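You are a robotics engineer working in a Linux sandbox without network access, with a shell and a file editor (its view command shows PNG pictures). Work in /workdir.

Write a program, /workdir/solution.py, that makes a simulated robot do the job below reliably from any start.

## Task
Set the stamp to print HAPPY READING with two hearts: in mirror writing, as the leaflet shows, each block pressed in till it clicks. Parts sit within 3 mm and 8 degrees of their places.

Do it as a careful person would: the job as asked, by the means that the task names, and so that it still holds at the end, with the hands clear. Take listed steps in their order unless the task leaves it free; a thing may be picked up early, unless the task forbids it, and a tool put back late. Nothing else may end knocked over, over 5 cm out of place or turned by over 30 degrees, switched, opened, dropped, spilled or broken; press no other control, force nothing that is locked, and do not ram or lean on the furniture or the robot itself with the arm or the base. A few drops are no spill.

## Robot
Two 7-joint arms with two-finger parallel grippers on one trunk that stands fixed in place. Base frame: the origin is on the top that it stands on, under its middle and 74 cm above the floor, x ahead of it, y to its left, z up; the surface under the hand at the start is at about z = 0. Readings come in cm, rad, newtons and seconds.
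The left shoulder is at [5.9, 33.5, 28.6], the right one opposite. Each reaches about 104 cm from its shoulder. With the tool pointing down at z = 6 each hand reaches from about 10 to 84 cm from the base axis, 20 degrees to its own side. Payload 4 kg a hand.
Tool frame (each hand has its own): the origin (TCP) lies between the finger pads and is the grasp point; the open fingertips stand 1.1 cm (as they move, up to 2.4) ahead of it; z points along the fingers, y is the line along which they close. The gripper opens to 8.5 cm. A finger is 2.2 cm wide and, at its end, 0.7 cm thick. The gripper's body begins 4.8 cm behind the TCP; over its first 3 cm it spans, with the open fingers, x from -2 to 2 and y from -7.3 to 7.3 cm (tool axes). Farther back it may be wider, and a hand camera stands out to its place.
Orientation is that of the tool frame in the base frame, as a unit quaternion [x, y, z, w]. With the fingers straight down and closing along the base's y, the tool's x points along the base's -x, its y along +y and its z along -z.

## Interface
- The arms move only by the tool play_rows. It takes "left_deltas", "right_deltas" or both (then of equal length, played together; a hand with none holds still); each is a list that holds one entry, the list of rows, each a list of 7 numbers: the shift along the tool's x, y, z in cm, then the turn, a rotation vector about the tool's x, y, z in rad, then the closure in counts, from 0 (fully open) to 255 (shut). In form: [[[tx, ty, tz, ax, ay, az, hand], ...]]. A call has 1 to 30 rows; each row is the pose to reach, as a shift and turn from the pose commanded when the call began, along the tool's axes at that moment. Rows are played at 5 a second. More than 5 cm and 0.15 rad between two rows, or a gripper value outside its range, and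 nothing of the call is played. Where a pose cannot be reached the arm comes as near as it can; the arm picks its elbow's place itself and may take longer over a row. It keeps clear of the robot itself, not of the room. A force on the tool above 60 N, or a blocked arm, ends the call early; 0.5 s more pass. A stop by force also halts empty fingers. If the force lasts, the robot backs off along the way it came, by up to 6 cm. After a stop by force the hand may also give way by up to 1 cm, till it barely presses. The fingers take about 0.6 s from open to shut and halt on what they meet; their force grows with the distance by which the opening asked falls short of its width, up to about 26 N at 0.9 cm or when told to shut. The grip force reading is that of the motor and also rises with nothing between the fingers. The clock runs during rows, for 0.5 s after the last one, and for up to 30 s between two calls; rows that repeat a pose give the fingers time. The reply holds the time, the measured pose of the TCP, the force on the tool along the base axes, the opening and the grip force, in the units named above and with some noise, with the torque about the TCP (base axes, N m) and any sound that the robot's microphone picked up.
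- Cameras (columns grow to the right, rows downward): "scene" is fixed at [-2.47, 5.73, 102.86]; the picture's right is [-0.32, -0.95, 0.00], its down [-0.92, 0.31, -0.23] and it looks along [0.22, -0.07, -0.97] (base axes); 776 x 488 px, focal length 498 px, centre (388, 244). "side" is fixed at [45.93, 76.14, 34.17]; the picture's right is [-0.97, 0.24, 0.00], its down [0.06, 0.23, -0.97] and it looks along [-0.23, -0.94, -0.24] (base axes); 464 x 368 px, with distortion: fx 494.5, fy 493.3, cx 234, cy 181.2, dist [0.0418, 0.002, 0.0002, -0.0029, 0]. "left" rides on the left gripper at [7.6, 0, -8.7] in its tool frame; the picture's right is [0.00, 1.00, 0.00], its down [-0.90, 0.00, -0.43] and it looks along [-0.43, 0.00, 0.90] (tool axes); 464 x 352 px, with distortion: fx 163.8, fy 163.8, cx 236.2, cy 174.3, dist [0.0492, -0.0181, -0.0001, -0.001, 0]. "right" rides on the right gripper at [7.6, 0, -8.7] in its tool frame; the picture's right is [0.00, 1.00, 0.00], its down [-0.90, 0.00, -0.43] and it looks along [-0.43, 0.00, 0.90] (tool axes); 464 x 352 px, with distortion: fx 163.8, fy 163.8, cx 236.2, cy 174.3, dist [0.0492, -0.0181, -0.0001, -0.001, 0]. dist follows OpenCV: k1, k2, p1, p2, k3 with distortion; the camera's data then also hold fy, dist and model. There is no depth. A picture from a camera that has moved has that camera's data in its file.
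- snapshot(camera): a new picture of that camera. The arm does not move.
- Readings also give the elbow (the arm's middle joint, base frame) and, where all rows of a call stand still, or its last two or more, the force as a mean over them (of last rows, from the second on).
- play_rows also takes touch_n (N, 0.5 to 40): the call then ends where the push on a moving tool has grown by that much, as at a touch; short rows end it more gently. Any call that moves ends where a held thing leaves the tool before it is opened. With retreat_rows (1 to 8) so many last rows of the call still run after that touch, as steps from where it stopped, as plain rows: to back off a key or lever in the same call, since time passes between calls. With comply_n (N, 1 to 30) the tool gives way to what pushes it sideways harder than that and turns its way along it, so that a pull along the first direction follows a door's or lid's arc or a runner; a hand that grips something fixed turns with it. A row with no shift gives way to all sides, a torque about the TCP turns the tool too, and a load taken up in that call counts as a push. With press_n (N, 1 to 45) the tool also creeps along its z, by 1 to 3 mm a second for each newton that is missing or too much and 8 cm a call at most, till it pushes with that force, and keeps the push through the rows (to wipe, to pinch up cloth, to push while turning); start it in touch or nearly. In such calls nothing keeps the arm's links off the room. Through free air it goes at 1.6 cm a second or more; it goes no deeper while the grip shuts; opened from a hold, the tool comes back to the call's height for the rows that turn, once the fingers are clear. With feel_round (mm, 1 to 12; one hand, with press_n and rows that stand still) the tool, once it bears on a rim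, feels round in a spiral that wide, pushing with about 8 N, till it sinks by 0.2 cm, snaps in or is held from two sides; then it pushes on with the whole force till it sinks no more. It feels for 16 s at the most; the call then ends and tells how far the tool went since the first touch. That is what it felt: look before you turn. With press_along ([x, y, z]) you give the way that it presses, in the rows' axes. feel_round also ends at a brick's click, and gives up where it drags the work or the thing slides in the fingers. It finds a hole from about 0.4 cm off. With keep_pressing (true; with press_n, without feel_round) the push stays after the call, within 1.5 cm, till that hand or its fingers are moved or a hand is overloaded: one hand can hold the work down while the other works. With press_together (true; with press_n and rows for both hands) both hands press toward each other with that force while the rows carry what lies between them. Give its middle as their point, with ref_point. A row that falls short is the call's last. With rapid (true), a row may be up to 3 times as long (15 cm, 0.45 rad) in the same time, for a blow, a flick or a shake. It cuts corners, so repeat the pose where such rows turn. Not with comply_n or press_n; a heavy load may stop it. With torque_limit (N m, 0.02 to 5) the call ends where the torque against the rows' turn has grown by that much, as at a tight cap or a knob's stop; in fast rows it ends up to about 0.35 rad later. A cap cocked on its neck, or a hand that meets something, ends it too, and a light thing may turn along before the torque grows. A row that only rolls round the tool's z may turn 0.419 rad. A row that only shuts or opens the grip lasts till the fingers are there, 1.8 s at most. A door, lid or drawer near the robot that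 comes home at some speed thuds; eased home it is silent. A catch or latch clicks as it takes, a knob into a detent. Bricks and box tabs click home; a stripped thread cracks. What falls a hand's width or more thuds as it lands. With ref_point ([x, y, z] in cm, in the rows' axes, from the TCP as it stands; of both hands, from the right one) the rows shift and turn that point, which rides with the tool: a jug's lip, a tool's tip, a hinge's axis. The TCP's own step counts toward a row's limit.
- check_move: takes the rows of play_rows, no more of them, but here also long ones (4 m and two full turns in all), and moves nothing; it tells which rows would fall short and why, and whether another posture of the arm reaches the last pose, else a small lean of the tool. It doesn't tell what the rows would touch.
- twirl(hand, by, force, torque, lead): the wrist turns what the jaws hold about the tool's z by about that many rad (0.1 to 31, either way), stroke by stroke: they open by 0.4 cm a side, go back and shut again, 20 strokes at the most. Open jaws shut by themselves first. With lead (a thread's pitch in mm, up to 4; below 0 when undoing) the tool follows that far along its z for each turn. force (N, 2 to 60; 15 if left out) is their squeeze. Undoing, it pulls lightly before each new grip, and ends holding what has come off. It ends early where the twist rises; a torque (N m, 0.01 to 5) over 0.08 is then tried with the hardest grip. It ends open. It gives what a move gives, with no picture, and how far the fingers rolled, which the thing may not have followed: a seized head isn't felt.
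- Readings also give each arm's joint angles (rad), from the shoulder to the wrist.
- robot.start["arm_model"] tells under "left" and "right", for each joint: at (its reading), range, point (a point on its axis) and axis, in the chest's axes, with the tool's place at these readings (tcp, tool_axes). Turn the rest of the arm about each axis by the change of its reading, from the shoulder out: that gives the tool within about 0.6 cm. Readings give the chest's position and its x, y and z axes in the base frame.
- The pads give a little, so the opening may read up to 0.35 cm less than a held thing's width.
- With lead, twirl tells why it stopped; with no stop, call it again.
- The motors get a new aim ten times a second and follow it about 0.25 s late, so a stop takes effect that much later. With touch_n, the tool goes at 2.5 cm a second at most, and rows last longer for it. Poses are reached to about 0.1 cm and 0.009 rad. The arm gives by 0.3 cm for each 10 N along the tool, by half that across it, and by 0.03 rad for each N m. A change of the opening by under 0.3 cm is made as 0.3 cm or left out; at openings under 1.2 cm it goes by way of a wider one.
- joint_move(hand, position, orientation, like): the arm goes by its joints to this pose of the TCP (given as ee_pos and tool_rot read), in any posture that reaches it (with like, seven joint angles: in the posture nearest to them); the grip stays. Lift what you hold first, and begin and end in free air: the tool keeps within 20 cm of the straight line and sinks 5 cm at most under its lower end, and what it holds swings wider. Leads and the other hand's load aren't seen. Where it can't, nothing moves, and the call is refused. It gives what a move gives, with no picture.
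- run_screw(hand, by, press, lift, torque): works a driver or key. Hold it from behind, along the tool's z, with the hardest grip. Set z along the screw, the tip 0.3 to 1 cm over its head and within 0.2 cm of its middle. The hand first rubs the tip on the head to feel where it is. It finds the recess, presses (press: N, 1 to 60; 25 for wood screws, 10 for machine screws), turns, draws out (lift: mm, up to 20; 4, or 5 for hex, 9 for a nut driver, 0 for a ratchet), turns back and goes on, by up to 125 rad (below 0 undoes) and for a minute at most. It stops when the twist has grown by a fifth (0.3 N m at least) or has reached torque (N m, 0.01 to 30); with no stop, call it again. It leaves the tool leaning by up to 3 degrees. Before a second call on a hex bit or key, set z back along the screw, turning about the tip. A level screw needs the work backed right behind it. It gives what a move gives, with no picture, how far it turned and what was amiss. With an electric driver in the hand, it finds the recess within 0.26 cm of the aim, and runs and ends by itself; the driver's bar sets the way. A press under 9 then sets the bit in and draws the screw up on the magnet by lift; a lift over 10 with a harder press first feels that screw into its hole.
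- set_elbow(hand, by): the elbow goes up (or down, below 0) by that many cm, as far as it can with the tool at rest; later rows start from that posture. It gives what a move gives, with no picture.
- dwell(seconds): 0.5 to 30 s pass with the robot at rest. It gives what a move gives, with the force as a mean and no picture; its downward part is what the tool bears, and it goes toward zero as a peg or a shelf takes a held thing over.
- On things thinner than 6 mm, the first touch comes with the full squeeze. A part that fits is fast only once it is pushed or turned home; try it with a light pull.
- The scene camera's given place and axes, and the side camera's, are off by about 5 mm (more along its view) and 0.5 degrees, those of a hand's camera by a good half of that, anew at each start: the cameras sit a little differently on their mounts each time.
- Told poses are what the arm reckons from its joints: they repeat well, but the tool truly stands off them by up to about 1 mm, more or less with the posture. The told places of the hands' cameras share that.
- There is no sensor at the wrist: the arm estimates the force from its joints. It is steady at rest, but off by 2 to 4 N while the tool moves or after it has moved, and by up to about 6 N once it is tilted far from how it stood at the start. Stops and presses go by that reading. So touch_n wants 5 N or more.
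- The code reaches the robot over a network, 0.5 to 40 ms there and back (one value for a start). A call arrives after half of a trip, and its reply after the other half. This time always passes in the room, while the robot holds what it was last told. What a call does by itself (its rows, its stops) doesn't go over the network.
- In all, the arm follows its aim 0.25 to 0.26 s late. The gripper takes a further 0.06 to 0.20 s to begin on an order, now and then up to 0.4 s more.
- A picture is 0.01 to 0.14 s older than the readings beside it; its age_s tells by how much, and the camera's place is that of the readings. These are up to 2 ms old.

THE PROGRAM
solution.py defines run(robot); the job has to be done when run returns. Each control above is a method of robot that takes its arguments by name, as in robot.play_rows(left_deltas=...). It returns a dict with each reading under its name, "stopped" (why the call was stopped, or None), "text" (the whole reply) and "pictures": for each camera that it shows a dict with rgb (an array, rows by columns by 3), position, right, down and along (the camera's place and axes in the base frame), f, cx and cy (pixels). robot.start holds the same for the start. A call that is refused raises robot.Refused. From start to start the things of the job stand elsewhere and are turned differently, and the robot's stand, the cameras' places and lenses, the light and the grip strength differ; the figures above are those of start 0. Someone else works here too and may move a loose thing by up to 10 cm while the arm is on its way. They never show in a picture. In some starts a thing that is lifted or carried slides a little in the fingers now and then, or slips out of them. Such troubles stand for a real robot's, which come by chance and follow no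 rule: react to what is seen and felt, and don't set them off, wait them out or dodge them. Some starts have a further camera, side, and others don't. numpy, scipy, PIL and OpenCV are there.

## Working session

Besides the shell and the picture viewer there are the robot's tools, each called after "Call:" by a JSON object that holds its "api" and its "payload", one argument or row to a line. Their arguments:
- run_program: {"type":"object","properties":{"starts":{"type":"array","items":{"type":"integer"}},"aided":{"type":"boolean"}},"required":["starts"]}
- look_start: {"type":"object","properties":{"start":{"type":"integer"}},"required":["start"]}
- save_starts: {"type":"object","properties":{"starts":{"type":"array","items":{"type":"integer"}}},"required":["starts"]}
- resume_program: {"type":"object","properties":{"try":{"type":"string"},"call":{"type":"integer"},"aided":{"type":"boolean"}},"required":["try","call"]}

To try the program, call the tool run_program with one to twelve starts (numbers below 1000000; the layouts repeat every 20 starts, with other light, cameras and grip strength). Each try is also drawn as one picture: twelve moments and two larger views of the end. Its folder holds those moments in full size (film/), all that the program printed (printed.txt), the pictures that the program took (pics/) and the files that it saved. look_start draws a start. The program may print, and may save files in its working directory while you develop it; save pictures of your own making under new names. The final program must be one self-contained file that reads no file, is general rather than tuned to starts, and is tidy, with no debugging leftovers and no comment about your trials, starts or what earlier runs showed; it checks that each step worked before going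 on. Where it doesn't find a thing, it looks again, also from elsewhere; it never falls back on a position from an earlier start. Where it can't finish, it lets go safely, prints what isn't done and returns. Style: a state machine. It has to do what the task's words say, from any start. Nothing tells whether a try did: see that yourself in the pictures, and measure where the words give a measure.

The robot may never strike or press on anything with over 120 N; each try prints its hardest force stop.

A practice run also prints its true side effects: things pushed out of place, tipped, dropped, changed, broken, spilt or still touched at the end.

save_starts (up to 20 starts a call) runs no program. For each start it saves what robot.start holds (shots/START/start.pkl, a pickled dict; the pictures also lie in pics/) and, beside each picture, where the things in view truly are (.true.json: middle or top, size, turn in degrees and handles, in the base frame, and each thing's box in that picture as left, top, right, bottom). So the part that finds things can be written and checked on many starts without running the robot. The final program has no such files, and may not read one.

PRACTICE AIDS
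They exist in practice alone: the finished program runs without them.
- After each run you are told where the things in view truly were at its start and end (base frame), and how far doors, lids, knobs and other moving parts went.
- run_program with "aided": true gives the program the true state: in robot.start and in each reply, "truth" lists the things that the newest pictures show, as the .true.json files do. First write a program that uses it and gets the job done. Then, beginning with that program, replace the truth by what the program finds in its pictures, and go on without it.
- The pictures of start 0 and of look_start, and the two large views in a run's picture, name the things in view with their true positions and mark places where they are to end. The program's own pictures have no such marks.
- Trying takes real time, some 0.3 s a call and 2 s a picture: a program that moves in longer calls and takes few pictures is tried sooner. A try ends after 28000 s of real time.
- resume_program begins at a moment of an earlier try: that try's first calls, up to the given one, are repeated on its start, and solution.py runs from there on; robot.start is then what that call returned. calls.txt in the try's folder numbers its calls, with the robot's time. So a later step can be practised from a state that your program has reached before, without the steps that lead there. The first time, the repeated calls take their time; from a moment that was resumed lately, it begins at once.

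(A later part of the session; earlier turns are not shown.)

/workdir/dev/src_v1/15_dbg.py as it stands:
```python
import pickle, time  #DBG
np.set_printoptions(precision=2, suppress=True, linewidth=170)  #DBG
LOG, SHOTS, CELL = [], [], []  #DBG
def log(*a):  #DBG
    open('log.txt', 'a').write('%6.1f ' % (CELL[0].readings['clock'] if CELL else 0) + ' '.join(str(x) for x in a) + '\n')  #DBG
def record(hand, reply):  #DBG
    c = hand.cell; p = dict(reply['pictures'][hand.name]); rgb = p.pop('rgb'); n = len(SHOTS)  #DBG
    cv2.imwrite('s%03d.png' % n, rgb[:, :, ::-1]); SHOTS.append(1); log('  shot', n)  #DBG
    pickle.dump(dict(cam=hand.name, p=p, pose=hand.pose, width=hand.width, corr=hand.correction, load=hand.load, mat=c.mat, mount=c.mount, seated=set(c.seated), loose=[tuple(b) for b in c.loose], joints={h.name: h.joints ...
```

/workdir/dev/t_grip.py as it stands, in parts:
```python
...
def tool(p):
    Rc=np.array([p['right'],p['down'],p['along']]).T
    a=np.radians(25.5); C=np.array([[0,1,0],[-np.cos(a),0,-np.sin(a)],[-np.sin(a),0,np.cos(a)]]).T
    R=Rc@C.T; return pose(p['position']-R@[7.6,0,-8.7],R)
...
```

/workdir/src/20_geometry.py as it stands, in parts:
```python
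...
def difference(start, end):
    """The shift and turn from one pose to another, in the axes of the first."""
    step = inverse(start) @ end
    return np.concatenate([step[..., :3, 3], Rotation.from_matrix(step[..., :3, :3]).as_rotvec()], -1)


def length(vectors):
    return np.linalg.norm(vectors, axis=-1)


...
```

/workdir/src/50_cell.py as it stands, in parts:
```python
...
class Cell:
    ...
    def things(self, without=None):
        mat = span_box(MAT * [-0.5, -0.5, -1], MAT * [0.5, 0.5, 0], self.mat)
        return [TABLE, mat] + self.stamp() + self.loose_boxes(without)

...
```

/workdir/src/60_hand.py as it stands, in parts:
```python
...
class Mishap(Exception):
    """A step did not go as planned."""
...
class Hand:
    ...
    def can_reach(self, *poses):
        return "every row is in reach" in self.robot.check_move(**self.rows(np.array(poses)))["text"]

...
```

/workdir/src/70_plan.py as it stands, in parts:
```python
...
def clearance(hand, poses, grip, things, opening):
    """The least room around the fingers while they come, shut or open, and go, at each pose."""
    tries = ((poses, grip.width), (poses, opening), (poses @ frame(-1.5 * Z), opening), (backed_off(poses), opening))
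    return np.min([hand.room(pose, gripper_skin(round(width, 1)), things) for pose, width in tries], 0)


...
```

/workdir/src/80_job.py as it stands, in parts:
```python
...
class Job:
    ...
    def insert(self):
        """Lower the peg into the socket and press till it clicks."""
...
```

```bash
cd /workdir && cat src/50_cell.py; cat dev/build.py dev/sub.py
```

```text
# ---------------------------------------------------------------- what is known of the work place

FACE_ABOVE_FOOT = BLOCK[2] / 2 + GLYPH_HEIGHT
SOCKET_FLOOR = MOUNT_TOP - PEG[2] + 0.1      # where the peg rests before it is pressed in
STAMP_TOP = MOUNT_TOP + BLOCK[2] - PEG[2]
SUPPORTS = (0.0, MAT[2], SOCKET_FLOOR, MOUNT_TOP, STAMP_TOP)
SEATED_PLATE = span_box((-1.13, -1.0, 1.1), (1.13, 1.0, 1.15))
CUBE = box_skin(Box(np.eye(4), np.array([1.3, 1.3, 1.1])), 9)


def within(pose, size, points, margin=0.0):
    """Whether the points lie over a level rectangle."""
    return (np.abs((points - pose[:3, 3]) @ pose[:3, :2]) < size[:2] / 2 + margin).all(-1)


def face_of(block):
    return place(block.pose, GLYPH)[0]


def standing_on(view, block, support):
    """The block, moved along the line of sight to its face till it stands on this support."""
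    face = face_of(block)
    return block._replace(pose=shifted(block.pose, view.at_height(face, support + FACE_ABOVE_FOOT) - face))


def in_line(view, point, other, reach):
    """Whether the line of sight through one point passes the other."""
    return length(view.at_height(point, other[2]) - other) < reach


def sighted(view, blocks, expected, reach):
    """That one of the blocks in a picture which shows nearest to an expected one, if any does."""
    point = expected.pose[:3, 3]
    there = [block for block in blocks if in_line(view, block.pose[:3, 3], point, reach)]
    return min(there, key=lambda block: length(view.at_height(block.pose[:3, 3], point[2]) - point), default=None)


def block_boxes(block, rounding=0.0):
    """The room that a loose block takes; one that was only glimpsed gets a match of 0 and more room."""
    if block.match == 0:
        return [Box(block.pose, np.array([0.9, 0.9, 0.4]), 1.0 + rounding)]
    return moved_boxes(block.pose, BLOCK_BOXES, rounding)


class Cell:
    """The latest readings, and where the mat, the mount and the blocks were last seen."""

    def __init__(self, readings):
        self.readings = dict(readings)
        self.clicks = 0
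        self.blue = np.zeros((2,) + PLAN.shape[:2], np.float32)
        self.mat = self.mount = None
        self.mount_is_lost = False
        self.loose = []          # the blocks that lie about; unread ones have no label
        self.seated = set()      # the sockets that hold their block
        self.unseen = np.zeros((0, 3))
        self.last_seen = {}      # by label
        self.footings = list(TRUNK)      # the parts of the robot that stand on the top

    def note(self, reply):
        self.readings.update(reply)
        self.clicks += sum(line.count("snap") + line.count("click")
                           for line in reply["text"].splitlines() if "heard" in line)
        for line in reply["text"].splitlines():  #DBG
            if "heard" in line or "stopped" in line: log('  >>', line)  #DBG
        return reply

    def seat(self, slot):
        return self.mount @ SEATS[slot]

    def surroundings(self):
        """The leaflet that leans behind the mat, the walls, the shelf overhead with its brackets, and the next table."""
        lean = self.mat @ frame((0, MAT[1] / 2 + 0.5, -MAT[2]), spin(X, np.radians(-32)))
        room = [((58, -150, 0), (90, 150, 200)), ((-150, 34, 0), (90, 60, 200)), ((-150, 14.5, 81), (90, 60, 200)),
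                ((-150, 25, 72), (90, 60, 200)), ((-150, -150, 0), (-75, 60, 25))]
        return [span_box((-45, 0, 0), (45, 30, 33), lean)] + [span_box(*corners, self.mat) for corners in room]

    def seated_boxes(self, rounding=0.0):
        return seated_boxes(self.mount, self.seated, rounding)

    def stamp(self, rounding=0.0):
        """The mount and the blocks that are set in it."""
        return [] if self.mount is None else moved_boxes(self.mount, [MOUNT_BOX], rounding) + self.seated_boxes(rounding)

    def loose_boxes(self, without=None, rounding=0.0):
        return [box for block in self.loose if block is not without for box in block_boxes(block, rounding)]

    def things(self, without=None):
        mat = span_box(MAT * [-0.5, -0.5, -1], MAT * [0.5, 0.5, 0], self.mat)
        return [TABLE, mat] + self.stamp() + self.loose_boxes(without)

    def can_rest(self, spot):
        """Whether a block can rest at about this spot on the table, the mat, the mount or the seated blocks."""
        tops = {0.0: [(self.mat, 2 * MAT)], MAT[2]: [(self.mat, MAT)], MOUNT_TOP: [(self.mount, MOUNT)],
                STAMP_TOP: [(self.seat(slot), BLOCK) for slot in self.seated]}
        return (any(within(*top, spot, 0.8) for top in tops[spot[2]])
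                and not any(within(*top, spot, -0.5) for height in tops if height > spot[2] for top in tops[height]))

    def resting_spots(self, view, point):
        """Where a block may rest that the picture shows at this point."""
        spots = [np.append(view.at_height(point, height + 1.25)[:2], height) for height in (0.0, MAT[2], MOUNT_TOP, STAMP_TOP)]
        return [spot for spot in spots if self.can_rest(spot)] or spots[1:2]

    def is_on_mount(self, block):
        return within(self.mount, MOUNT, block.pose[:3, 3], 0.3)

    def nearest(self, point, reach):
        """The loose block at this point, if there is one."""
        near = [block for block in self.loose if length((block.pose[:3, 3] - point)[:2]) < reach]
        return min(near, key=lambda block: length(block.pose[:3, 3] - point), default=None)

    def replace(self, old, new=None):
        self.loose = [block for block in self.loose if block is not old] + ([] if new is None else [new])

    def find_mat(self, views, weight=1.0):
        """Add what the pictures show of the blue mat to the earlier ones."""
        for view in views:
            plan = plan_view(view, ramp(view.log[..., 2] - view.log[..., 0], 0.1, 0.3), MAT[2], self.stamp())
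            self.blue += weight * np.array([plan, np.abs(plan)])
        match, pose = find_rectangle(self.blue[0] / (self.blue[1] + 1e-3), MAT, MAT[2], np.radians(steps(2, 0.5) - 90))
        if match > 0.4:
            self.mat = pose
        return match > 0.4

    def spot_mount(self, views, boxes=()):
        """Roughly where the brown mount lies, turned the way it was last or else as the mat, if it shows."""
        plans = [plan_view(view, ramp(view.log[..., 0] - view.log[..., 1], 0.03, 0.22), MOUNT_TOP, boxes) for view in views]
        plan = np.sum(plans, 0) / np.maximum(1, np.abs(plans).sum(0)) * within(self.mat, MAT, PLAN, 4)
        former = yaw_of(self.mat if self.mount is None else self.mount)
        match, pose = find_rectangle(np.float32(plan), MOUNT, MOUNT_TOP, former + np.radians(np.arange(-90, 90, 5)))
        return pose if match > 0.2 else None

    def mount_guesses(self, view, boxes):
        """Where the mount may be: at its former place, near it, or wherever the picture shows its colour."""
        yield level(*self.mount[:2, 3], MOUNT_TOP, yaw_of(self.mount))
        for rough in (lambda: self.mount, lambda: self.spot_mount([view], boxes)):
            if (guess := rough()) is not None:
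                yield search_mount(view, guess, [*boxes, *seated_boxes(guess, self.seated, 0.5)])

    def track_mount(self, view, boxes=(), doubt=1.0):
        """Fit the mount to the picture, wherever it is in it. Gives its marks, or None if it is not there."""
        for attempt, guess in enumerate(self.mount_guesses(view, boxes)):
            moved = self.mount_is_lost or attempt > 0
            mount, marks = fit_mount(view, guess, self.seated, [*boxes, *self.loose_boxes()], max(doubt, 3 * moved))
            if bears_out(view, marks, mount, moved):
                self.mount, self.mount_is_lost = mount, False
                return marks
        log('  MOUNT LOST')  #DBG
        self.mount_is_lost = True
        return None

    def shows_mount(self, view, boxes):
        points = place(self.mount, MOUNT_EDGES.points)
        near = length(points - view.eye) < min(30, 2.8 * (view.eye[2] - MOUNT_TOP))
        return (near & view.shows(points, [*boxes, *self.seated_boxes(0.3)])).sum() > 80

    def read_seat(self, view, slot):
        """How well the picture shows the right glyph, the right way round, in this socket."""
        reading = match_face([view], self.seat(slot), TEXT[slot], [0.1, 0.1, 0, 0, 0, 0.05])
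        if reading.match < 0.85: log('  seat', slot, '%.2f' % reading.match, difference(self.seat(slot), reading.pose)[[0, 1, 5]])  #DBG
        return reading.match * (apart(reading.pose, self.seat(slot)) < 0.2)

    def covered_seats(self, view, boxes):
        """The sockets whose glyph the picture should show plainly, but does not."""
        return {slot for slot in self.seated if shows_face(view, self.seat(slot), boxes) and self.read_seat(view, slot) < 0.65}

    def forget_search(self):
        """Count the whole top within reach as not yet searched."""
        points = place(self.mat, grid(steps(48, 3), np.arange(-39, 15, 3.0), [1]).reshape(-1, 3))
        self.unseen = points[(points[:, 0] > -3) & (gap(points, self.footings) > 0.5)]

    def shows_seated_wood(self, view, points):
        plates = [Box(self.seat(slot) @ SEATED_PLATE.pose, SEATED_PLATE.half) for slot in self.seated]
        return hidden(view.eye, points, self.seated_boxes(0.25)) & ~hidden(view.eye, points, plates)

    def clear_of_others(self, block, view, points):
        """Where a picture shows the points around a block with nothing before them and no other wood behind."""
        away = (points - view.eye) / length(points - view.eye)[..., None]
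        return (view.shows(points + 3 * away, self.loose_boxes(block, 0.15)) & view.shows(points - away, self.stamp(0.1))
                & ~self.shows_seated_wood(view, points + 3 * away))

    def sight_blocks(self, view, boxes=()):
        """The loose blocks in a picture: those with their face up, and patches of wood that are none of them."""
        low, covered, faces = ground_below(view, 2.9), self.covered_seats(view, boxes), []
        open_top = within(self.mat @ frame((0, -12.5, 0)), np.array([108, 55]), low) & (low[..., 0] > -8)
        for block in find_faces(view, low, open_top & view.shows(low, [*boxes, *self.stamp()])):
            on_mat = standing_on(view, block, MAT[2])
            faces.append(on_mat if within(self.mat, MAT, face_of(on_mat), 0.2) else standing_on(view, block, 0.0))
        for support in (MOUNT_TOP - 0.3, STAMP_TOP)[:1 + bool(covered)]:
            high = ground_below(view, support + FACE_ABOVE_FOOT)
            clear = view.shows(view.at_height(high, 4.7), [*boxes, *seated_boxes(self.mount, self.seated - covered, 0.1)])
            raised = find_faces(view, high, clear & within(self.mount, MOUNT, high, 0.5))
            faces += [standing_on(view, block, support) for block in raised]
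        blocks, boxes = [], list(boxes)
        for block in sorted(faces, key=lambda block: -block.match):
            if not any(in_line(view, face_of(block), face_of(other), 1.5) for other in blocks):
                blocks.append(block)
                boxes += block_boxes(block, 0.3)
        beyond = view.at_height(low, 0)
        for point in find_wood(view, low, open_top & view.shows(beyond, boxes) & ~self.shows_seated_wood(view, beyond)):
            behind = {slot for slot in self.seated if in_line(view, point, place(self.seat(slot), GLYPH)[0], 1.7)}
            if not behind or behind & covered:
                spot = min(self.resting_spots(view, point), key=lambda spot: abs(spot[2] - MOUNT_TOP))
                blocks.append(Reading(0, None, frame(spot + 1.25 * Z)))
        return blocks

    def observe(self, view, boxes=()):
        """Bring the loose blocks up to date with a picture. Gives those that it shows."""
        def plain(points):
            sight = view.eye - points
            clear = view.shows(points[..., None, :] + CUBE, [*boxes, *self.stamp(-0.3)]).all(-1)
            return clear & (length(sight) < 30) & (sight[..., 2] > 0.72 * length(sight))

        def same(old, new):
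            points = [new.pose[:3, 3], face_of(new)] if new.label and not old.label else [new.pose[:3, 3]]
            return any(in_line(view, point, old.pose[:3, 3], 1.5 if new.label else 2.0) for point in points)

        seen = self.sight_blocks(view, boxes)
        kept = [old for old in self.loose
                if not (plain(old.pose[:3, 3]) or any(same(old, new) and new.label and not old.match for new in seen))]
        self.loose = kept + [new for new in seen if not any(same(old, new) for old in kept)]
        self.unseen = self.unseen[~plain(self.unseen)]
        self.last_seen.update({block.label: block.pose[:3, 3] for block in self.loose})
        return seen
import sys,glob
args=[a for a in sys.argv[1:] if a!='final']
text=''.join(open(p).read() for p in args or sorted(glob.glob('/workdir/src/*.py')))
if 'final' in sys.argv: text=''.join(l for l in text.splitlines(True) if '#DBG' not in l)
open('/workdir/solution.py','w').write(text)
def sub(p,a,b,n=1):
    p='/workdir/src/'+[f for f in __import__('os').listdir('/workdir/src') if f.startswith(p)][0]
    t=open(p).read(); assert t.count(a)>=1,(p,a); assert n==0 or t.count(a)==1,('many',p,a); open(p,'w').write(t.replace(a,b))
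```

```bash
cd /workdir && python3 - <<'E'
import sys; sys.path.insert(0,'/workdir/dev'); from sub import sub
sub('80','''        as_planned = length(difference(planned.pose, block.pose)[3:]) < 0.2 and hand.can_reach(tool)
        room = clearance(hand, tool[None], grip, self.cell.things(block), grip.opening)[0]
        return self.grasp if as_planned and room > 0.05 else self.decide
''','''        room = clearance(hand, tool[None], grip, self.cell.things(block), grip.opening)[0]
        if room < 0.05 or length(difference(planned.pose, block.pose)[3:]) > 0.2:
            return self.decide
        if not hand.can_reach(tool):
            raise Mishap("the arm does not reach the block this way")
        return self.grasp
''')
E
python3 dev/build.py && cat dev/kin.py
```

```text
"""Kinematic stand-in for the robot with oracle perception: tests planning and the state machine."""
import os
os.environ['OMP_NUM_THREADS']=os.environ['OPENBLAS_NUM_THREADS']='1'
exec(open('/workdir/dev/lib.py').read())
cv2.setNumThreads(1)
LAY=pickle.load(open('/workdir/dev/layouts.pkl','rb'))
LINES=[]
def log(*a): LINES.append('%6.1f '%W.clock+' '.join(str(x) for x in a))
def record(*a): pass
class Halt(Exception): pass
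HALT=[]
def dump(job,why):
    W.mishaps.append(why)
    if any(h in why for h in HALT): raise Halt(why)
def make_world(n,seed):
    rng=np.random.default_rng(seed*100+n); L=LAY[n]; mat=L['mat']; mount=tpose(L['mount'],MOUNT_TOP)
    labels=list(TEXT); rng.shuffle(labels); blocks=[]
    src=list(L['blocks'])
    shift=np.zeros(3)
    def sup(p): return MAT[2]*within(mat,MAT,p,0.0)
    for k,label in enumerate(labels):
        o=src[k] if k<len(src) else None
        for _ in range(500):
            if o is not None and _==0 and seed%2==0: p=np.array(o['centre'][:2]+[0.]); 
            elif o is not None and _<50: p=np.array(o['centre'][:2]+[0.])+np.r_[rng.normal(0,3,2),0]
            else: p=place(mat,np.array([[rng.uniform(-34,34),rng.uniform(-14,10),0]]))[0]*[1,1,0]
            ok=not within(mount,MOUNT,p,2.2) and all(length((b['pose'][:3,3]-p)[:2])>3.3 for b in blocks) and within(mat,MAT,p,1.6)==within(mat,MAT,p,-1.6)
            ok=ok and length(p[:2])>8.3 and min(length(p[:2]-[5.9,s*33.5]) for s in (1,-1))>7.4 and p[0]>-0.5 and (place(inverse(mat),p[None])[0,1]<11.5)
            if ok or (o is not None and _==0 and seed%2==0): break
        tilt=o['tilt'] if o else 0
        rest={0:RESTS[0],180:RESTS[1],90:RESTS[rng.integers(2,4)],60:RESTS[rng.integers(4,6)]}[tilt if tilt in (0,180,90,60) else 0]
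        yaw=np.radians(o['yaw']) if o and seed==0 else rng.uniform(-np.pi,np.pi)
        blocks.append(dict(label=label,pose=resting(spin(Z,yaw)@rest,p+sup(p)*Z)))
    return mat,mount,blocks
class World:
    class Refused(Exception): pass
    def __init__(s,n,seed):
        s.start=pickle.load(open(f'/workdir/shots/{n}/start.pkl','rb')); s.mat,s.mount,s.blocks=make_world(n,seed)
        s.clock=0; s.mishaps=[]; s.hits=[]; s.held={}; s.seated=[]; s.swings=0
        s.arm={h:Arm(s.start['arm_model'][h],np.array(s.start['chest position'])) for h in ('left','right')}
        s.q={h:np.array(s.start[h+'_joint angles']) for h in s.arm}; s.w={h:8.5 for h in s.arm}
        s.aim={h:s.arm[h].pose(s.q[h]) for h in s.arm}; s.start.update(s.reply())
    def reply(s,text='',stopped=None):
        r=dict(clock=s.clock,text=text,stopped=stopped)
        for h in s.arm:
            p=s.arm[h].pose(s.q[h]); r.update({h+'_ee_pos':p[:3,3],h+'_tool_rot':Rotation.from_matrix(p[:3,:3]).as_quat(),h+'_joint angles':s.q[h],h+'_width':s.w[h],h+'_ft_force':[0,0,0]})
        return r
    def check(s,h,qs):
        poses=s.arm[h].forward(qs)[0]; pts=place(poses,gripper_skin(round(s.w[h],1)))
        if h in s.held: pts=np.concatenate([pts,place(poses@s.held[h][1],BLOCK_SKIN)],1)
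        oth='left' if h=='right' else 'right'
        things=[bx for b in s.blocks if h not in s.held or b is not s.held[h][0] for bx in moved_boxes(b['pose'],BLOCK_BOXES)]
        g=gap(pts,things+TRUNK+s.arm[oth].boxes(*s.q[oth])+s.arm[h].pedestal+[TABLE],1.0).min()
        if g<-0.08: s.hits.append((round(s.clock),round(g,2))); log('HIT',g)
    def play_rows(s,left_deltas=None,right_deltas=None,**o):
        h='left' if left_deltas else 'right'; rows=np.array((left_deltas or right_deltas)[0]); arm=s.arm[h]
        poses=s.aim[h]@frame(rows[:,:3],Rotation.from_rotvec(rows[:,3:6]).as_matrix())
        d=difference(np.concatenate([s.aim[h][None],poses[:-1]]),poses)
        assert len(rows)<=30 and length(d[:,:3]).max()<=5 and length(d[:,3:]).max()<=0.15,(length(d[:,:3]).max(),length(d[:,3:]).max())
        want=8.5*(1-rows[-1,6]/255); text=''
        if h in s.held and want>s.w[h]:
            b=s.held.pop(h)[0]
            if abs(b['pose'][2,3]-MOUNT_TOP-SEAT_HEIGHT)<0.3: s.seated.append(b)
        if h not in s.held: s.w[h]=want if want>0 else s.w[h]
        qs=np.clip(arm.follow(s.q[h],poses),*arm.limits.T); s.check(h,qs); s.q[h]=qs[-1]; s.aim[h]=poses[-1]; s.clock+=0.5+0.2*len(rows)
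        tool=arm.pose(s.q[h])
        if want==0 and h not in s.held:
            near=[b for b in s.blocks if apart(b["pose"],tool)<3.2 and not any(b is x for x in s.seated)]
            s.w[h]=0
            if near:
                b=min(near,key=lambda b:apart(b['pose'],tool)); s.held[h]=(b,inverse(tool)@b['pose']); s.w[h]=float(np.abs(tool[:3,1]@b['pose'][:3,:3])@BLOCK)
        if h in s.held:
            b=s.held[h][0]; b['pose']=tool@s.held[h][1]
            if within(s.mount,MOUNT,b['pose'][:3,3]) and b['pose'][2,3]<MOUNT_TOP+SEAT_HEIGHT+0.3: text='heard: snap'
        return s.reply(text)
    def joint_move(s,hand,position,orientation,like):
        qs=np.linspace(s.q[hand],like,10); s.check(hand,qs); s.clock+=1+1.5*np.abs(qs[0]-qs[-1]).max(); s.q[hand]=qs[-1]; s.aim[hand]=s.arm[hand].pose(qs[-1]); s.swings+=1+99*(hand in s.held)
        return s.reply()
    def check_move(s,**k): return dict(text='every row is in reach')
    def snapshot(s,camera): s.clock+=0.1; return dict(text='',pictures=s.start['pictures'])
def lying(): return [b for b in W.blocks if not any(b is x for x in W.seated) and not any(b is x[0] for x in W.held.values())]
def oracle(self,view,boxes=()):
    out=[]
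    for b in lying():
        p=b['pose'][:3,3]; up=b['pose'][2,2]>0.99
        if length((p-view.eye)[:2])<1.3*(view.eye[2]-3) and view.shows(place(b['pose'],FACE) if up else p[None],[*boxes,*self.stamp()]).mean()>0.75:
            out.append(Reading(0.95,b['label'],b['pose']) if up else Reading(0,None,frame(p)))
    return out
def near_truth(p): return min(lying(),key=lambda b:length(b['pose'][:3,3]-p))
def _track(self,view,boxes=(),doubt=1): self.mount=W.mount; return 1
def _mat(self,views,weight=1): self.mat=W.mat; return True
Cell.sight_blocks=oracle; Cell.track_mount=_track; Cell.find_mat=_mat; Cell.spot_mount=lambda s,v,b=():W.mount; Cell.read_seat=lambda s,v,k:any(apart(b['pose'],W.mount@SEATS[k])<0.4 for b in W.seated)*1.0
calibrate=lambda views,marks,mount:(np.eye(4),W.mount,0.1)
fit_body=lambda views,spot,*a,**k:Reading(0.95,None,near_truth(spot)['pose'])
body_match=lambda *a:1
Job.measure=lambda s,view:s.block._replace(match=0.95,pose=near_truth(s.block.pose[:3,3])['pose'])
Job.check_load=lambda s,view:None
_View=View
class View(_View):
    def __init__(s,picture,pose,blinds,cast=0):
        k=picture['rgb'].shape
        if k not in CACHE: CACHE[k]=vars(_View(picture,pose,[]))
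        vars(s).update(CACHE[k]); s.pose,s.blinds=pose,list(blinds)
CACHE={}
def trial(n,seed):
    global W,J
    W=World(n,seed); LINES.clear(); CELL.clear(); t=time.process_time()
    import io,contextlib
    with contextlib.redirect_stdout(io.StringIO()): J=Job(W); J.run()
    good=sum(any(b['label']==TEXT[k] and apart(b['pose'],W.mount@SEATS[k])<0.4 for b in W.seated) for k in range(14))
    open(f'/tmp/kin_{n}_{seed}.log','w').write('\n'.join(LINES))
    print(n,seed,'seated',good,'clock %.0f cpu %.0f'%(W.clock,time.process_time()-t),'swings',W.swings,'stages',sum(' put [' in l for l in LINES),'hits',W.hits[:4],dict(Counter(W.mishaps)),flush=True)
if __name__=='__main__':
    for seed in eval(sys.argv[2]):
        for n in eval(sys.argv[1]): trial(n,seed)
```

```bash
cd /workdir && (timeout 560 python3 dev/kin.py "range(0,10)" "[1]" > /tmp/k1.txt 2>&1 &  timeout 560 python3 dev/kin.py "range(10,20)" "[1]" > /tmp/k2.txt 2>&1; wait); cat /tmp/k1.txt /tmp/k2.txt
```

```text
0 1 seated 14 clock 534 cpu 46 swings 2 stages 4 hits [] {'grasp: the fingers did not close on the block': 2}
1 1 seated 14 clock 490 cpu 44 swings 5 stages 5 hits [] {}
2 1 seated 14 clock 505 cpu 56 swings 11 stages 6 hits [] {}
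3 1 seated 14 clock 491 cpu 34 swings 3 stages 5 hits [] {}
4 1 seated 14 clock 448 cpu 40 swings 106 stages 4 hits [] {}
5 1 seated 14 clock 460 cpu 32 swings 9 stages 3 hits [] {}
6 1 seated 14 clock 470 cpu 39 swings 6 stages 5 hits [] {}
7 1 seated 14 clock 524 cpu 39 swings 16 stages 5 hits [] {}
8 1 seated 14 clock 500 cpu 35 swings 3 stages 5 hits [] {}
9 1 seated 14 clock 524 cpu 37 swings 9 stages 4 hits [] {}
10 1 seated 14 clock 409 cpu 15 swings 6 stages 1 hits [] {}
11 1 seated 14 clock 446 cpu 45 swings 8 stages 4 hits [] {}
12 1 seated 14 clock 506 cpu 30 swings 16 stages 3 hits [] {}
13 1 seated 14 clock 472 cpu 35 swings 1413 stages 2 hits [] {}
14 1 seated 14 clock 480 cpu 31 swings 6 stages 3 hits [] {}
15 1 seated 14 clock 410 cpu 29 swings 4 stages 2 hits [] {}
16 1 seated 14 clock 447 cpu 44 swings 3 stages 4 hits [] {}
17 1 seated 14 clock 476 cpu 48 swings 9 stages 4 hits [] {}
18 1 seated 14 clock 500 cpu 52 swings 303 stages 6 hits [] {}
19 1 seated 14 clock 476 cpu 31 swings 9 stages 4 hits [] {}
```

```bash
cd /workdir && grep -n "CHAOS" solution.py | head -3 && python3 -c "import ast;ast.parse(open('solution.py').read())" && ls runs | tail -5
```

```text
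49:CHAOS, DICE = 0.25, []  #DBG
53:    if 'truth' not in job.robot.start or r.random() > CHAOS or job.tries[job.slot] > 3: return  #DBG
56:    h.move(nudged(h.aim, step)); h.set_opening(4.0); h.move(shifted(h.aim, 3 * Z)); h.set_opening(0.0); log('  CHAOS', step)  #DBG
020_start31
020_start33
021_start33
021_start35
021_start36
```

Call:
{"api": "run_program", "payload": {
  "starts": [35,39,23],
  "aided": true
}}

```text
start 35: the program ran to its end; ended at 825 s after 571 calls; force stops 0; side effects: none; picture: runs/022_start35/film.png
truly, at the start (base frame, cm): stamp mount middle [28.1, -0.5, 2.1], turned -113.0 degrees; stamp block middle [40.0, -1.6, 2.1], turned 60.0 degrees; stamp block middle [27.3, -17.9, 2.1], turned -147.0 degrees; stamp block middle [21.8, 28.3, 2.1], turned 76.0 degrees; stamp block middle [36.3, 20.2, 2.1], turned -68.0 degrees; stamp block middle [26.9, -34.3, 2.1], turned -77.0 degrees; stamp block middle [41.7, 12.1, 2.1], turned 5.0 degrees; stamp block middle [18.8, 13.7, 2.1], turned 41.0 degrees; stamp block middle [16.3, 8.6, 1.3], turned -163.0 degrees; stamp block middle [11.2, -12.8, 1.3], turned -179.0 degrees; stamp block middle [14.2, 1.5, 1.3], turned -156.0 degrees; stamp block middle [37.3, 12.5, 2.1], turned -172.0 degrees; stamp block middle [39.2, -12.6, 2.1], turned -159.0 degrees; stamp block middle [16.7, -28.2, 1.3], turned -5.0 degrees; stamp block middle [18.5, -34.3, 2.1], turned 119.0 degrees; greeting stamp leaflet middle [62.8, -2.9, 13.3], turned -91.0 degrees
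truly, at the end (base frame, cm): stamp mount middle [28.2, -0.4, 2.1], turned -114.0 degrees; stamp block middle [27.8, -7.6, 3.9], turned -114.0 degrees; stamp block middle [28.7, -5.5, 3.9], turned -114.0 degrees; stamp block middle [25.0, -1.5, 3.9], turned -114.0 degrees; stamp block middle [30.5, -1.4, 3.9], turned -114.0 degrees; stamp block middle [31.4, 0.7, 3.9], turned -114.0 degrees; stamp block middle [32.3, 2.7, 3.9], turned -114.0 degrees; stamp block middle [33.2, 4.8, 3.9], turned -114.0 degrees; stamp block middle [23.2, -5.6, 3.9], turned -114.0 degrees; stamp block middle [24.1, -3.5, 3.9], turned -113.0 degrees; stamp block middle [29.6, -3.5, 3.9], turned -114.0 degrees; stamp block middle [25.9, 0.6, 3.9], turned -114.0 degrees; stamp block middle [26.8, 2.7, 3.9], turned -114.0 degrees; stamp block middle [27.7, 4.7, 3.9], turned 66.0 degrees; stamp block middle [28.6, 6.8, 3.9], turned -113.0 degrees; colour wheel leaflet middle [63.4, -37.0, 101.3], turned -90.0 degrees
carry: chaos
align: the block has slid in the fingers
carry: the left hand did not arrive: stopped in row 15 (left hand): the held thing left the tool; the commanded pose is now the measured one
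approach: the block does not lie as it did
carry: chaos
The stamp is set.

start 39: the program ran to its end; ended at 854 s after 579 calls; force stops 0; side effects: none; picture: runs/022_start39/film.png
truly, at the start (base frame, cm): stamp mount middle [29.5, 4.5, 2.1], turned -90.0 degrees; stamp block middle [39.1, 5.9, 2.1], turned 109.0 degrees; stamp block middle [31.4, -17.4, 2.1], turned 16.0 degrees; stamp block middle [14.7, 22.9, 1.1], turned -145.0 degrees; stamp block middle [37.7, 11.1, 2.1], turned -140.0 degrees; stamp block middle [17.9, -19.0, 2.1], turned -109.0 degrees; stamp block middle [31.7, 26.2, 2.1], turned -5.0 degrees; stamp block middle [13.9, 6.4, 1.3], turned -161.0 degrees; stamp block middle [1.5, 21.2, 1.3], turned 37.0 degrees; stamp block middle [18.8, -11.8, 2.1], turned -57.0 degrees; stamp block middle [15.7, 12.9, 1.1], turned -180.0 degrees; stamp block middle [41.5, 25.1, 2.1], turned -25.0 degrees; stamp block middle [41.7, -13.2, 2.1], turned 28.0 degrees; stamp block middle [26.3, -20.9, 2.1], turned -79.0 degrees; stamp block middle [21.3, 2.7, 2.1], turned -156.0 degrees; project board middle [34.0, 4.5, 0.4], turned -90.0 degrees
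truly, at the end (base frame, cm): stamp mount middle [29.5, 4.5, 2.1], turned -90.0 degrees; stamp block middle [32.1, -2.3, 3.9], turned -90.0 degrees; stamp block middle [32.1, 0.0, 3.9], turned 91.0 degrees; stamp block middle [27.1, 2.2, 3.9], turned -90.0 degrees; stamp block middle [32.0, 4.5, 3.9], turned -89.0 degrees; stamp block middle [32.0, 6.7, 3.9], turned -90.0 degrees; stamp block middle [32.0, 9.0, 3.9], turned -90.0 degrees; stamp block middle [32.0, 11.2, 3.9], turned -90.0 degrees; stamp block middle [27.1, -2.3, 3.9], turned -89.0 degrees; stamp block middle [27.1, -0.1, 3.9], turned -89.0 degrees; stamp block middle [32.1, 2.2, 3.9], turned -90.0 degrees; stamp block middle [27.0, 4.4, 3.9], turned -90.0 degrees; stamp block middle [27.0, 6.7, 3.9], turned 91.0 degrees; stamp block middle [27.0, 8.9, 3.9], turned -90.0 degrees; stamp block middle [27.0, 11.2, 3.9], turned -90.0 degrees; colour wheel leaflet middle [63.4, -32.0, 101.3], turned -90.0 degrees
carry: chaos
align: the block has slid in the fingers
put_down: the left hand did not arrive: stopped in row 25 (left hand): the held thing left the tool; the commanded pose is now the measured one
approach: the block does not lie as it did
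carry: the left hand did not arrive: stopped in row 15 (left hand): the held thing left the tool; the commanded pose is now the measured one
approach: the arm does not reach the block this way
approach: the arm does not reach the block this way
The stamp is set.

start 23: the program ran to its end; ended at 1031 s after 691 calls; force stops 0; side effects: none; picture: runs/022_start23/film.png
truly, at the start (base frame, cm): stamp mount middle [29.5, 4.5, 2.1], turned -90.0 degrees; stamp block middle [42.1, -16.2, 2.1], turned -51.0 degrees; stamp block middle [43.8, 9.0, 2.1], turned -147.0 degrees; stamp block middle [20.2, 17.3, 2.1], turned -154.0 degrees; stamp block middle [39.4, 26.0, 2.1], turned 132.0 degrees; stamp block middle [24.0, -25.1, 2.1], turned 0.0 degrees; stamp block middle [35.6, -9.6, 2.1], turned -118.0 degrees; stamp block middle [15.9, 11.8, 1.1], turned -174.0 degrees; stamp block middle [28.5, 33.4, 2.1], turned 74.0 degrees; stamp block middle [25.5, -16.8, 2.1], turned 115.0 degrees; stamp block middle [17.8, 40.0, 2.1], turned 60.0 degrees; stamp block middle [43.5, 21.6, 2.1], turned -102.0 degrees; stamp block middle [38.5, 3.5, 2.1], turned -83.0 degrees; stamp block middle [13.5, -20.7, 1.3], turned 174.0 degrees; stamp block middle [14.6, -1.4, 1.3], turned 33.0 degrees; greeting stamp leaflet middle [62.8, 0.6, 13.3], turned -90.0 degrees
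truly, at the end (base frame, cm): stamp mount middle [29.7, 4.5, 2.1], turned -90.0 degrees; stamp block middle [32.2, -2.2, 3.9], turned -90.0 degrees; stamp block middle [32.2, 0.0, 3.9], turned -90.0 degrees; stamp block middle [32.2, 2.3, 3.9], turned -90.0 degrees; stamp block middle [32.2, 4.5, 3.9], turned -90.0 degrees; stamp block middle [32.2, 6.8, 3.9], turned -89.0 degrees; stamp block middle [32.1, 9.0, 3.9], turned -90.0 degrees; stamp block middle [32.1, 11.3, 3.9], turned -90.0 degrees; stamp block middle [27.2, -2.3, 3.9], turned -89.0 degrees; stamp block middle [27.2, 0.0, 3.9], turned -90.0 degrees; stamp block middle [27.2, 2.2, 3.9], turned -90.0 degrees; stamp block middle [27.2, 4.5, 3.9], turned -90.0 degrees; stamp block middle [27.2, 6.7, 3.9], turned -89.0 degrees; stamp block middle [27.1, 9.0, 3.9], turned 90.0 degrees; stamp block middle [27.1, 11.2, 3.9], turned -90.0 degrees; colour wheel leaflet middle [63.4, -32.0, 101.3], turned -90.0 degrees
carry: chaos
approach: the mount is not where it was
examine: what looked like a block is none
carry: chaos
examine: what looked like a block is none
carry: chaos
carry: chaos
carry: chaos
inspect: a block is not where it was seen
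examine: what looked like a block is none
The stamp is set.
```

View /workdir/runs/022_start35/film.png

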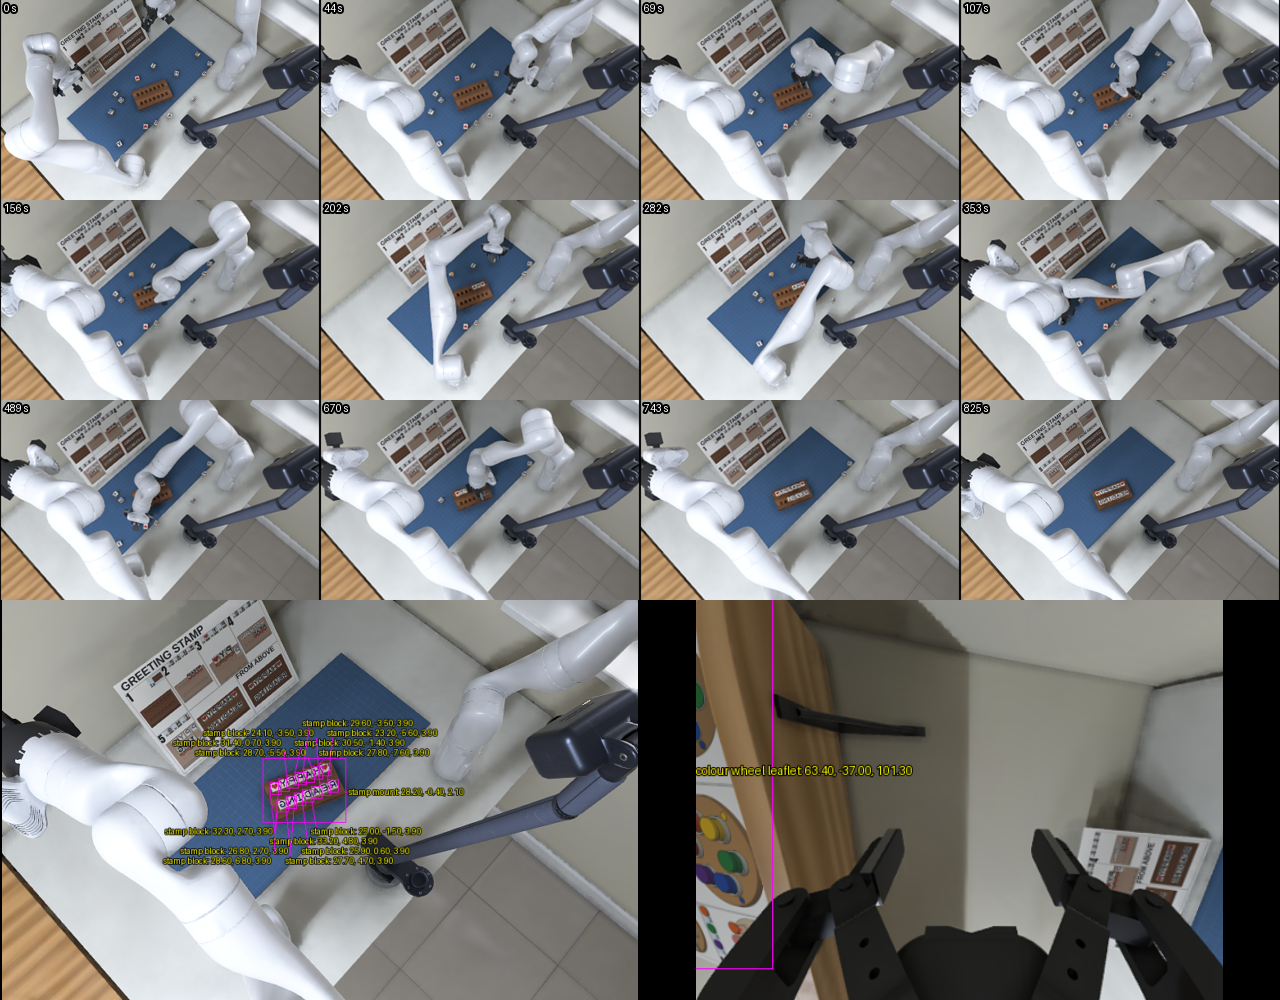

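```bash
cd /workdir && grep -n -B12 -A6 "MISHAP the mount is not where" runs/022_start23/log.txt | head -80; ls runs/022_start35/ | grep -v '^s[0-9]' ; ls runs/022_start35/film
```

```text
244- 210.2 examine left 5
245- 212.3   arrived [ 0.06  0.11 -0.05  0.5  -0.09  0.22]
246- 212.3   shot 39
247- 215.8   arrived [ 0.14 -0.07 -0.06 -0.68 -0.38  0.35]
248- 215.8   shot 40
249- 215.8   body 0.92 last 0.94 tilt 180 [32.98 12.47  4.65] 1
250- 215.8 decide left 5
251- 215.8   plan left cost 27.9 stage angle 135 open 4.2
252- 215.8 approach left 5
253- 220.3   arrived [-0.03  0.08 -0.04  0.3  -0.39  0.38]
254- 220.3   shot 41
255- 220.3   MOUNT LOST
256: 220.3 MISHAP the mount is not where it was
257- 220.3   dump 2
258- 220.3 recover left 5
259- 220.3 choose left 5
260- 220.3 find_mount left 5
261- 224.1   arrived [-0.05 -0.08 -0.08 -0.2  -0.2   0.6 ]
262- 224.1   shot 42
calls.txt
d01.pkl
d02.pkl
d03.pkl
d04.pkl
d05.pkl
film
film.png
log.txt
pics
printed.txt
solution.py
00_0s.png
01_44s.png
02_69s.png
03_107s.png
04_156s.png
05_202s.png
06_282s.png
07_353s.png
08_489s.png
09_670s.png
10_743s.png
11_825s.png
```

```bash
cd /workdir && cp -r src dev/src_v4 && sed -i 's/^CHAOS, DICE = 0.25/CHAOS, DICE = 0.0/' src/15_dbg.py && python3 dev/build.py final && wc -l solution.py && grep -nE "DBG|\blog\(|record\(|dump\(|chaos|truth|pickle|open\(" solution.py | grep -v "np.log"; python3 -m pyflakes solution.py 2>&1 | head; awk 'length>120{print FILENAME": "FNR": "length}' solution.py | wc -l; awk 'length>120{print FNR": "length": "$0}' solution.py
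python3 - <<'E'
import ast,re,collections
t=open('/workdir/solution.py').read(); tree=ast.parse(t)
names=set()
for n in ast.walk(tree):
    if isinstance(n,(ast.FunctionDef,ast.ClassDef)): names.add(n.name)
for n in tree.body:
    if isinstance(n,ast.Assign):
        for x in ast.walk(n.targets[0]):
            if isinstance(x,ast.Name): names.add(x.id)
for n in ast.walk(tree):
    if isinstance(n,ast.Attribute) and isinstance(n.ctx,ast.Store): names.add(n.attr)
for n in sorted(names):
    c=len(re.findall(r'\b'+n+r'\b',t))
    if c<2: print('unused',n)
for f in ast.walk(tree):
    if isinstance(f,ast.FunctionDef):
        st=collections.Counter(); ld=collections.Counter()
        for x in ast.walk(f):
            if isinstance(x,ast.Name): (st if isinstance(x.ctx,ast.Store) else ld)[x.id]+=1
            if isinstance(x,ast.arg): st[x.arg]+=1
        for k in st:
            if not ld[k] and k not in('_','self'): print('local unused',f.name,k)
E
```

```text
1980 solution.py
python3.13: No module named pyflakes
28
176: 127: BEHIND_TRUNK = span_box((-80, -0.5, -30), (-2, 0.5, 90), frame((0.3, 0, 11), spin(Y, -0.286)))     # no arm reaches round there
437: 121: DISC_PATTERNS = np.vstack([standardised(-lookup(drawing, DISC @ spin(Z, DISC_YAWS)[:, :2, :2] * GROUND_STEP * 100 + 150))
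744: 124:         matches += [fit_face([view], guess, label, [0.1, 0.1, 0.1, 0, 0, 0]).match for guess in guesses for label in GLYPHS]
817: 121:         """The leaflet that leans behind the mat, the walls, the shelf overhead with its brackets, and the next table."""
828: 121:         return [] if self.mount is None else moved_boxes(self.mount, [MOUNT_BOX], rounding) + self.seated_boxes(rounding)
846: 127:         spots = [np.append(view.at_height(point, height + 1.25)[:2], height) for height in (0.0, MAT[2], MOUNT_TOP, STAMP_TOP)]
872: 124:         plans = [plan_view(view, ramp(view.log[..., 0] - view.log[..., 1], 0.03, 0.22), MOUNT_TOP, boxes) for view in views]
908: 127:         return {slot for slot in self.seated if shows_face(view, self.seat(slot), boxes) and self.read_seat(view, slot) < 0.65}
922: 121:         return (view.shows(points + 3 * away, self.loose_boxes(block, 0.15)) & view.shows(points - away, self.stamp(0.1))
934: 122:             clear = view.shows(view.at_height(high, 4.7), [*boxes, *seated_boxes(self.mount, self.seated - covered, 0.1)])
1055: 124:         return np.minimum(gap(points, things, 1.5), gap(points, self.structure() + self.arm.pedestal, 2.5) - margin).min(-1)
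1070: 126:             cost += 4 * ((apart(sequences, failed) < 2) & (np.abs(sequences - failed)[..., :3, :3].max((2, 3)) < 0.15)).any(1)
1173: 122:         """Ever higher poses to which the hand gets from this one, upward or back along its fingers, with the postures."""
1221: 122:             return (self.arm.slack(postures).min() > least_slack and self.arm.link_gap(postures, bounds).min() > least_gap
1229: 126:             even = np.linspace(lowest[0], lowest[-1], len(lowest)) if len(stations) == 2 else np.maximum(lowest, CLEAR_HEIGHT)
1230: 123:             corners = np.concatenate([[self.aim, first], shifted(swung, Z * (even - lowest)[:, None])[1:-1], [last, goal]])
1293: 128:         cost += 2.5 * np.abs(tilt) + 0.1 * (7 - ahead) + 0.3 * self.effort(postures) + 0.25 * np.maximum(0, 12 - poses[:, 0, 3])
1324: 127:             grips += [Grip(tool, axis, width, width + 1.9, angle, cost), Grip(tool, axis, width, width + 0.8, angle, cost + 1)]
1368: 122:             options += [(cost[n] + grips[k].cost, grips[k], postures[0]) for n, k in enumerate(members) if room[n] > 0.17]
1424: 129:     cost += 0.4 * np.abs(postures - posture).max(1) + 2 * np.maximum(0, 1.5 - room) + np.repeat(range(len(spots)), len(yaws)) / 4
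1468: 133:         self.troubles = (Mishap, robot.Refused, ValueError, IndexError, cv2.error)      # the last from pictures that show too little
1518: 122:                    for hand in hands or self.hands for cost, pose, posture in hand.viewpoints(point, height, earlier)[:3]]
1553: 128:             poses = frame(cell.mount[:3, 3] + 6.5 * Z, spin(Z, np.radians(np.arange(0, 360, 15))) @ TOOL_DOWN) @ frame(-2.5 * X)
1606: 124:         worth = (length(cell.unseen[:, None] - cell.unseen) < 12).sum(1) - 0.2 * length(cell.unseen - self.hand.pose[:3, 3])
1628: 127:         unread = [block for block in cell.loose if block.label is None and self.failures_at(block) <= self.searches[self.slot]]
1648: 122:             return min(filter(None, plans), key=lambda plan: plan.cost + 1.5 * (plan.hand is not self.hand), default=None)
1652: 128:             return plan if plan and plan.cost < 18 else best([plan] + [plan_staging(hand, block, GRIPS) for hand in self.hands])
1727: 127:         self.hindrances += [(self.slot, other.pose) for other in self.cell.loose if 0 < apart(other.pose, self.block.pose) < 6]
unused BODY_MIDDLE
unused wrapped
local unused ink_by_darkness label
```

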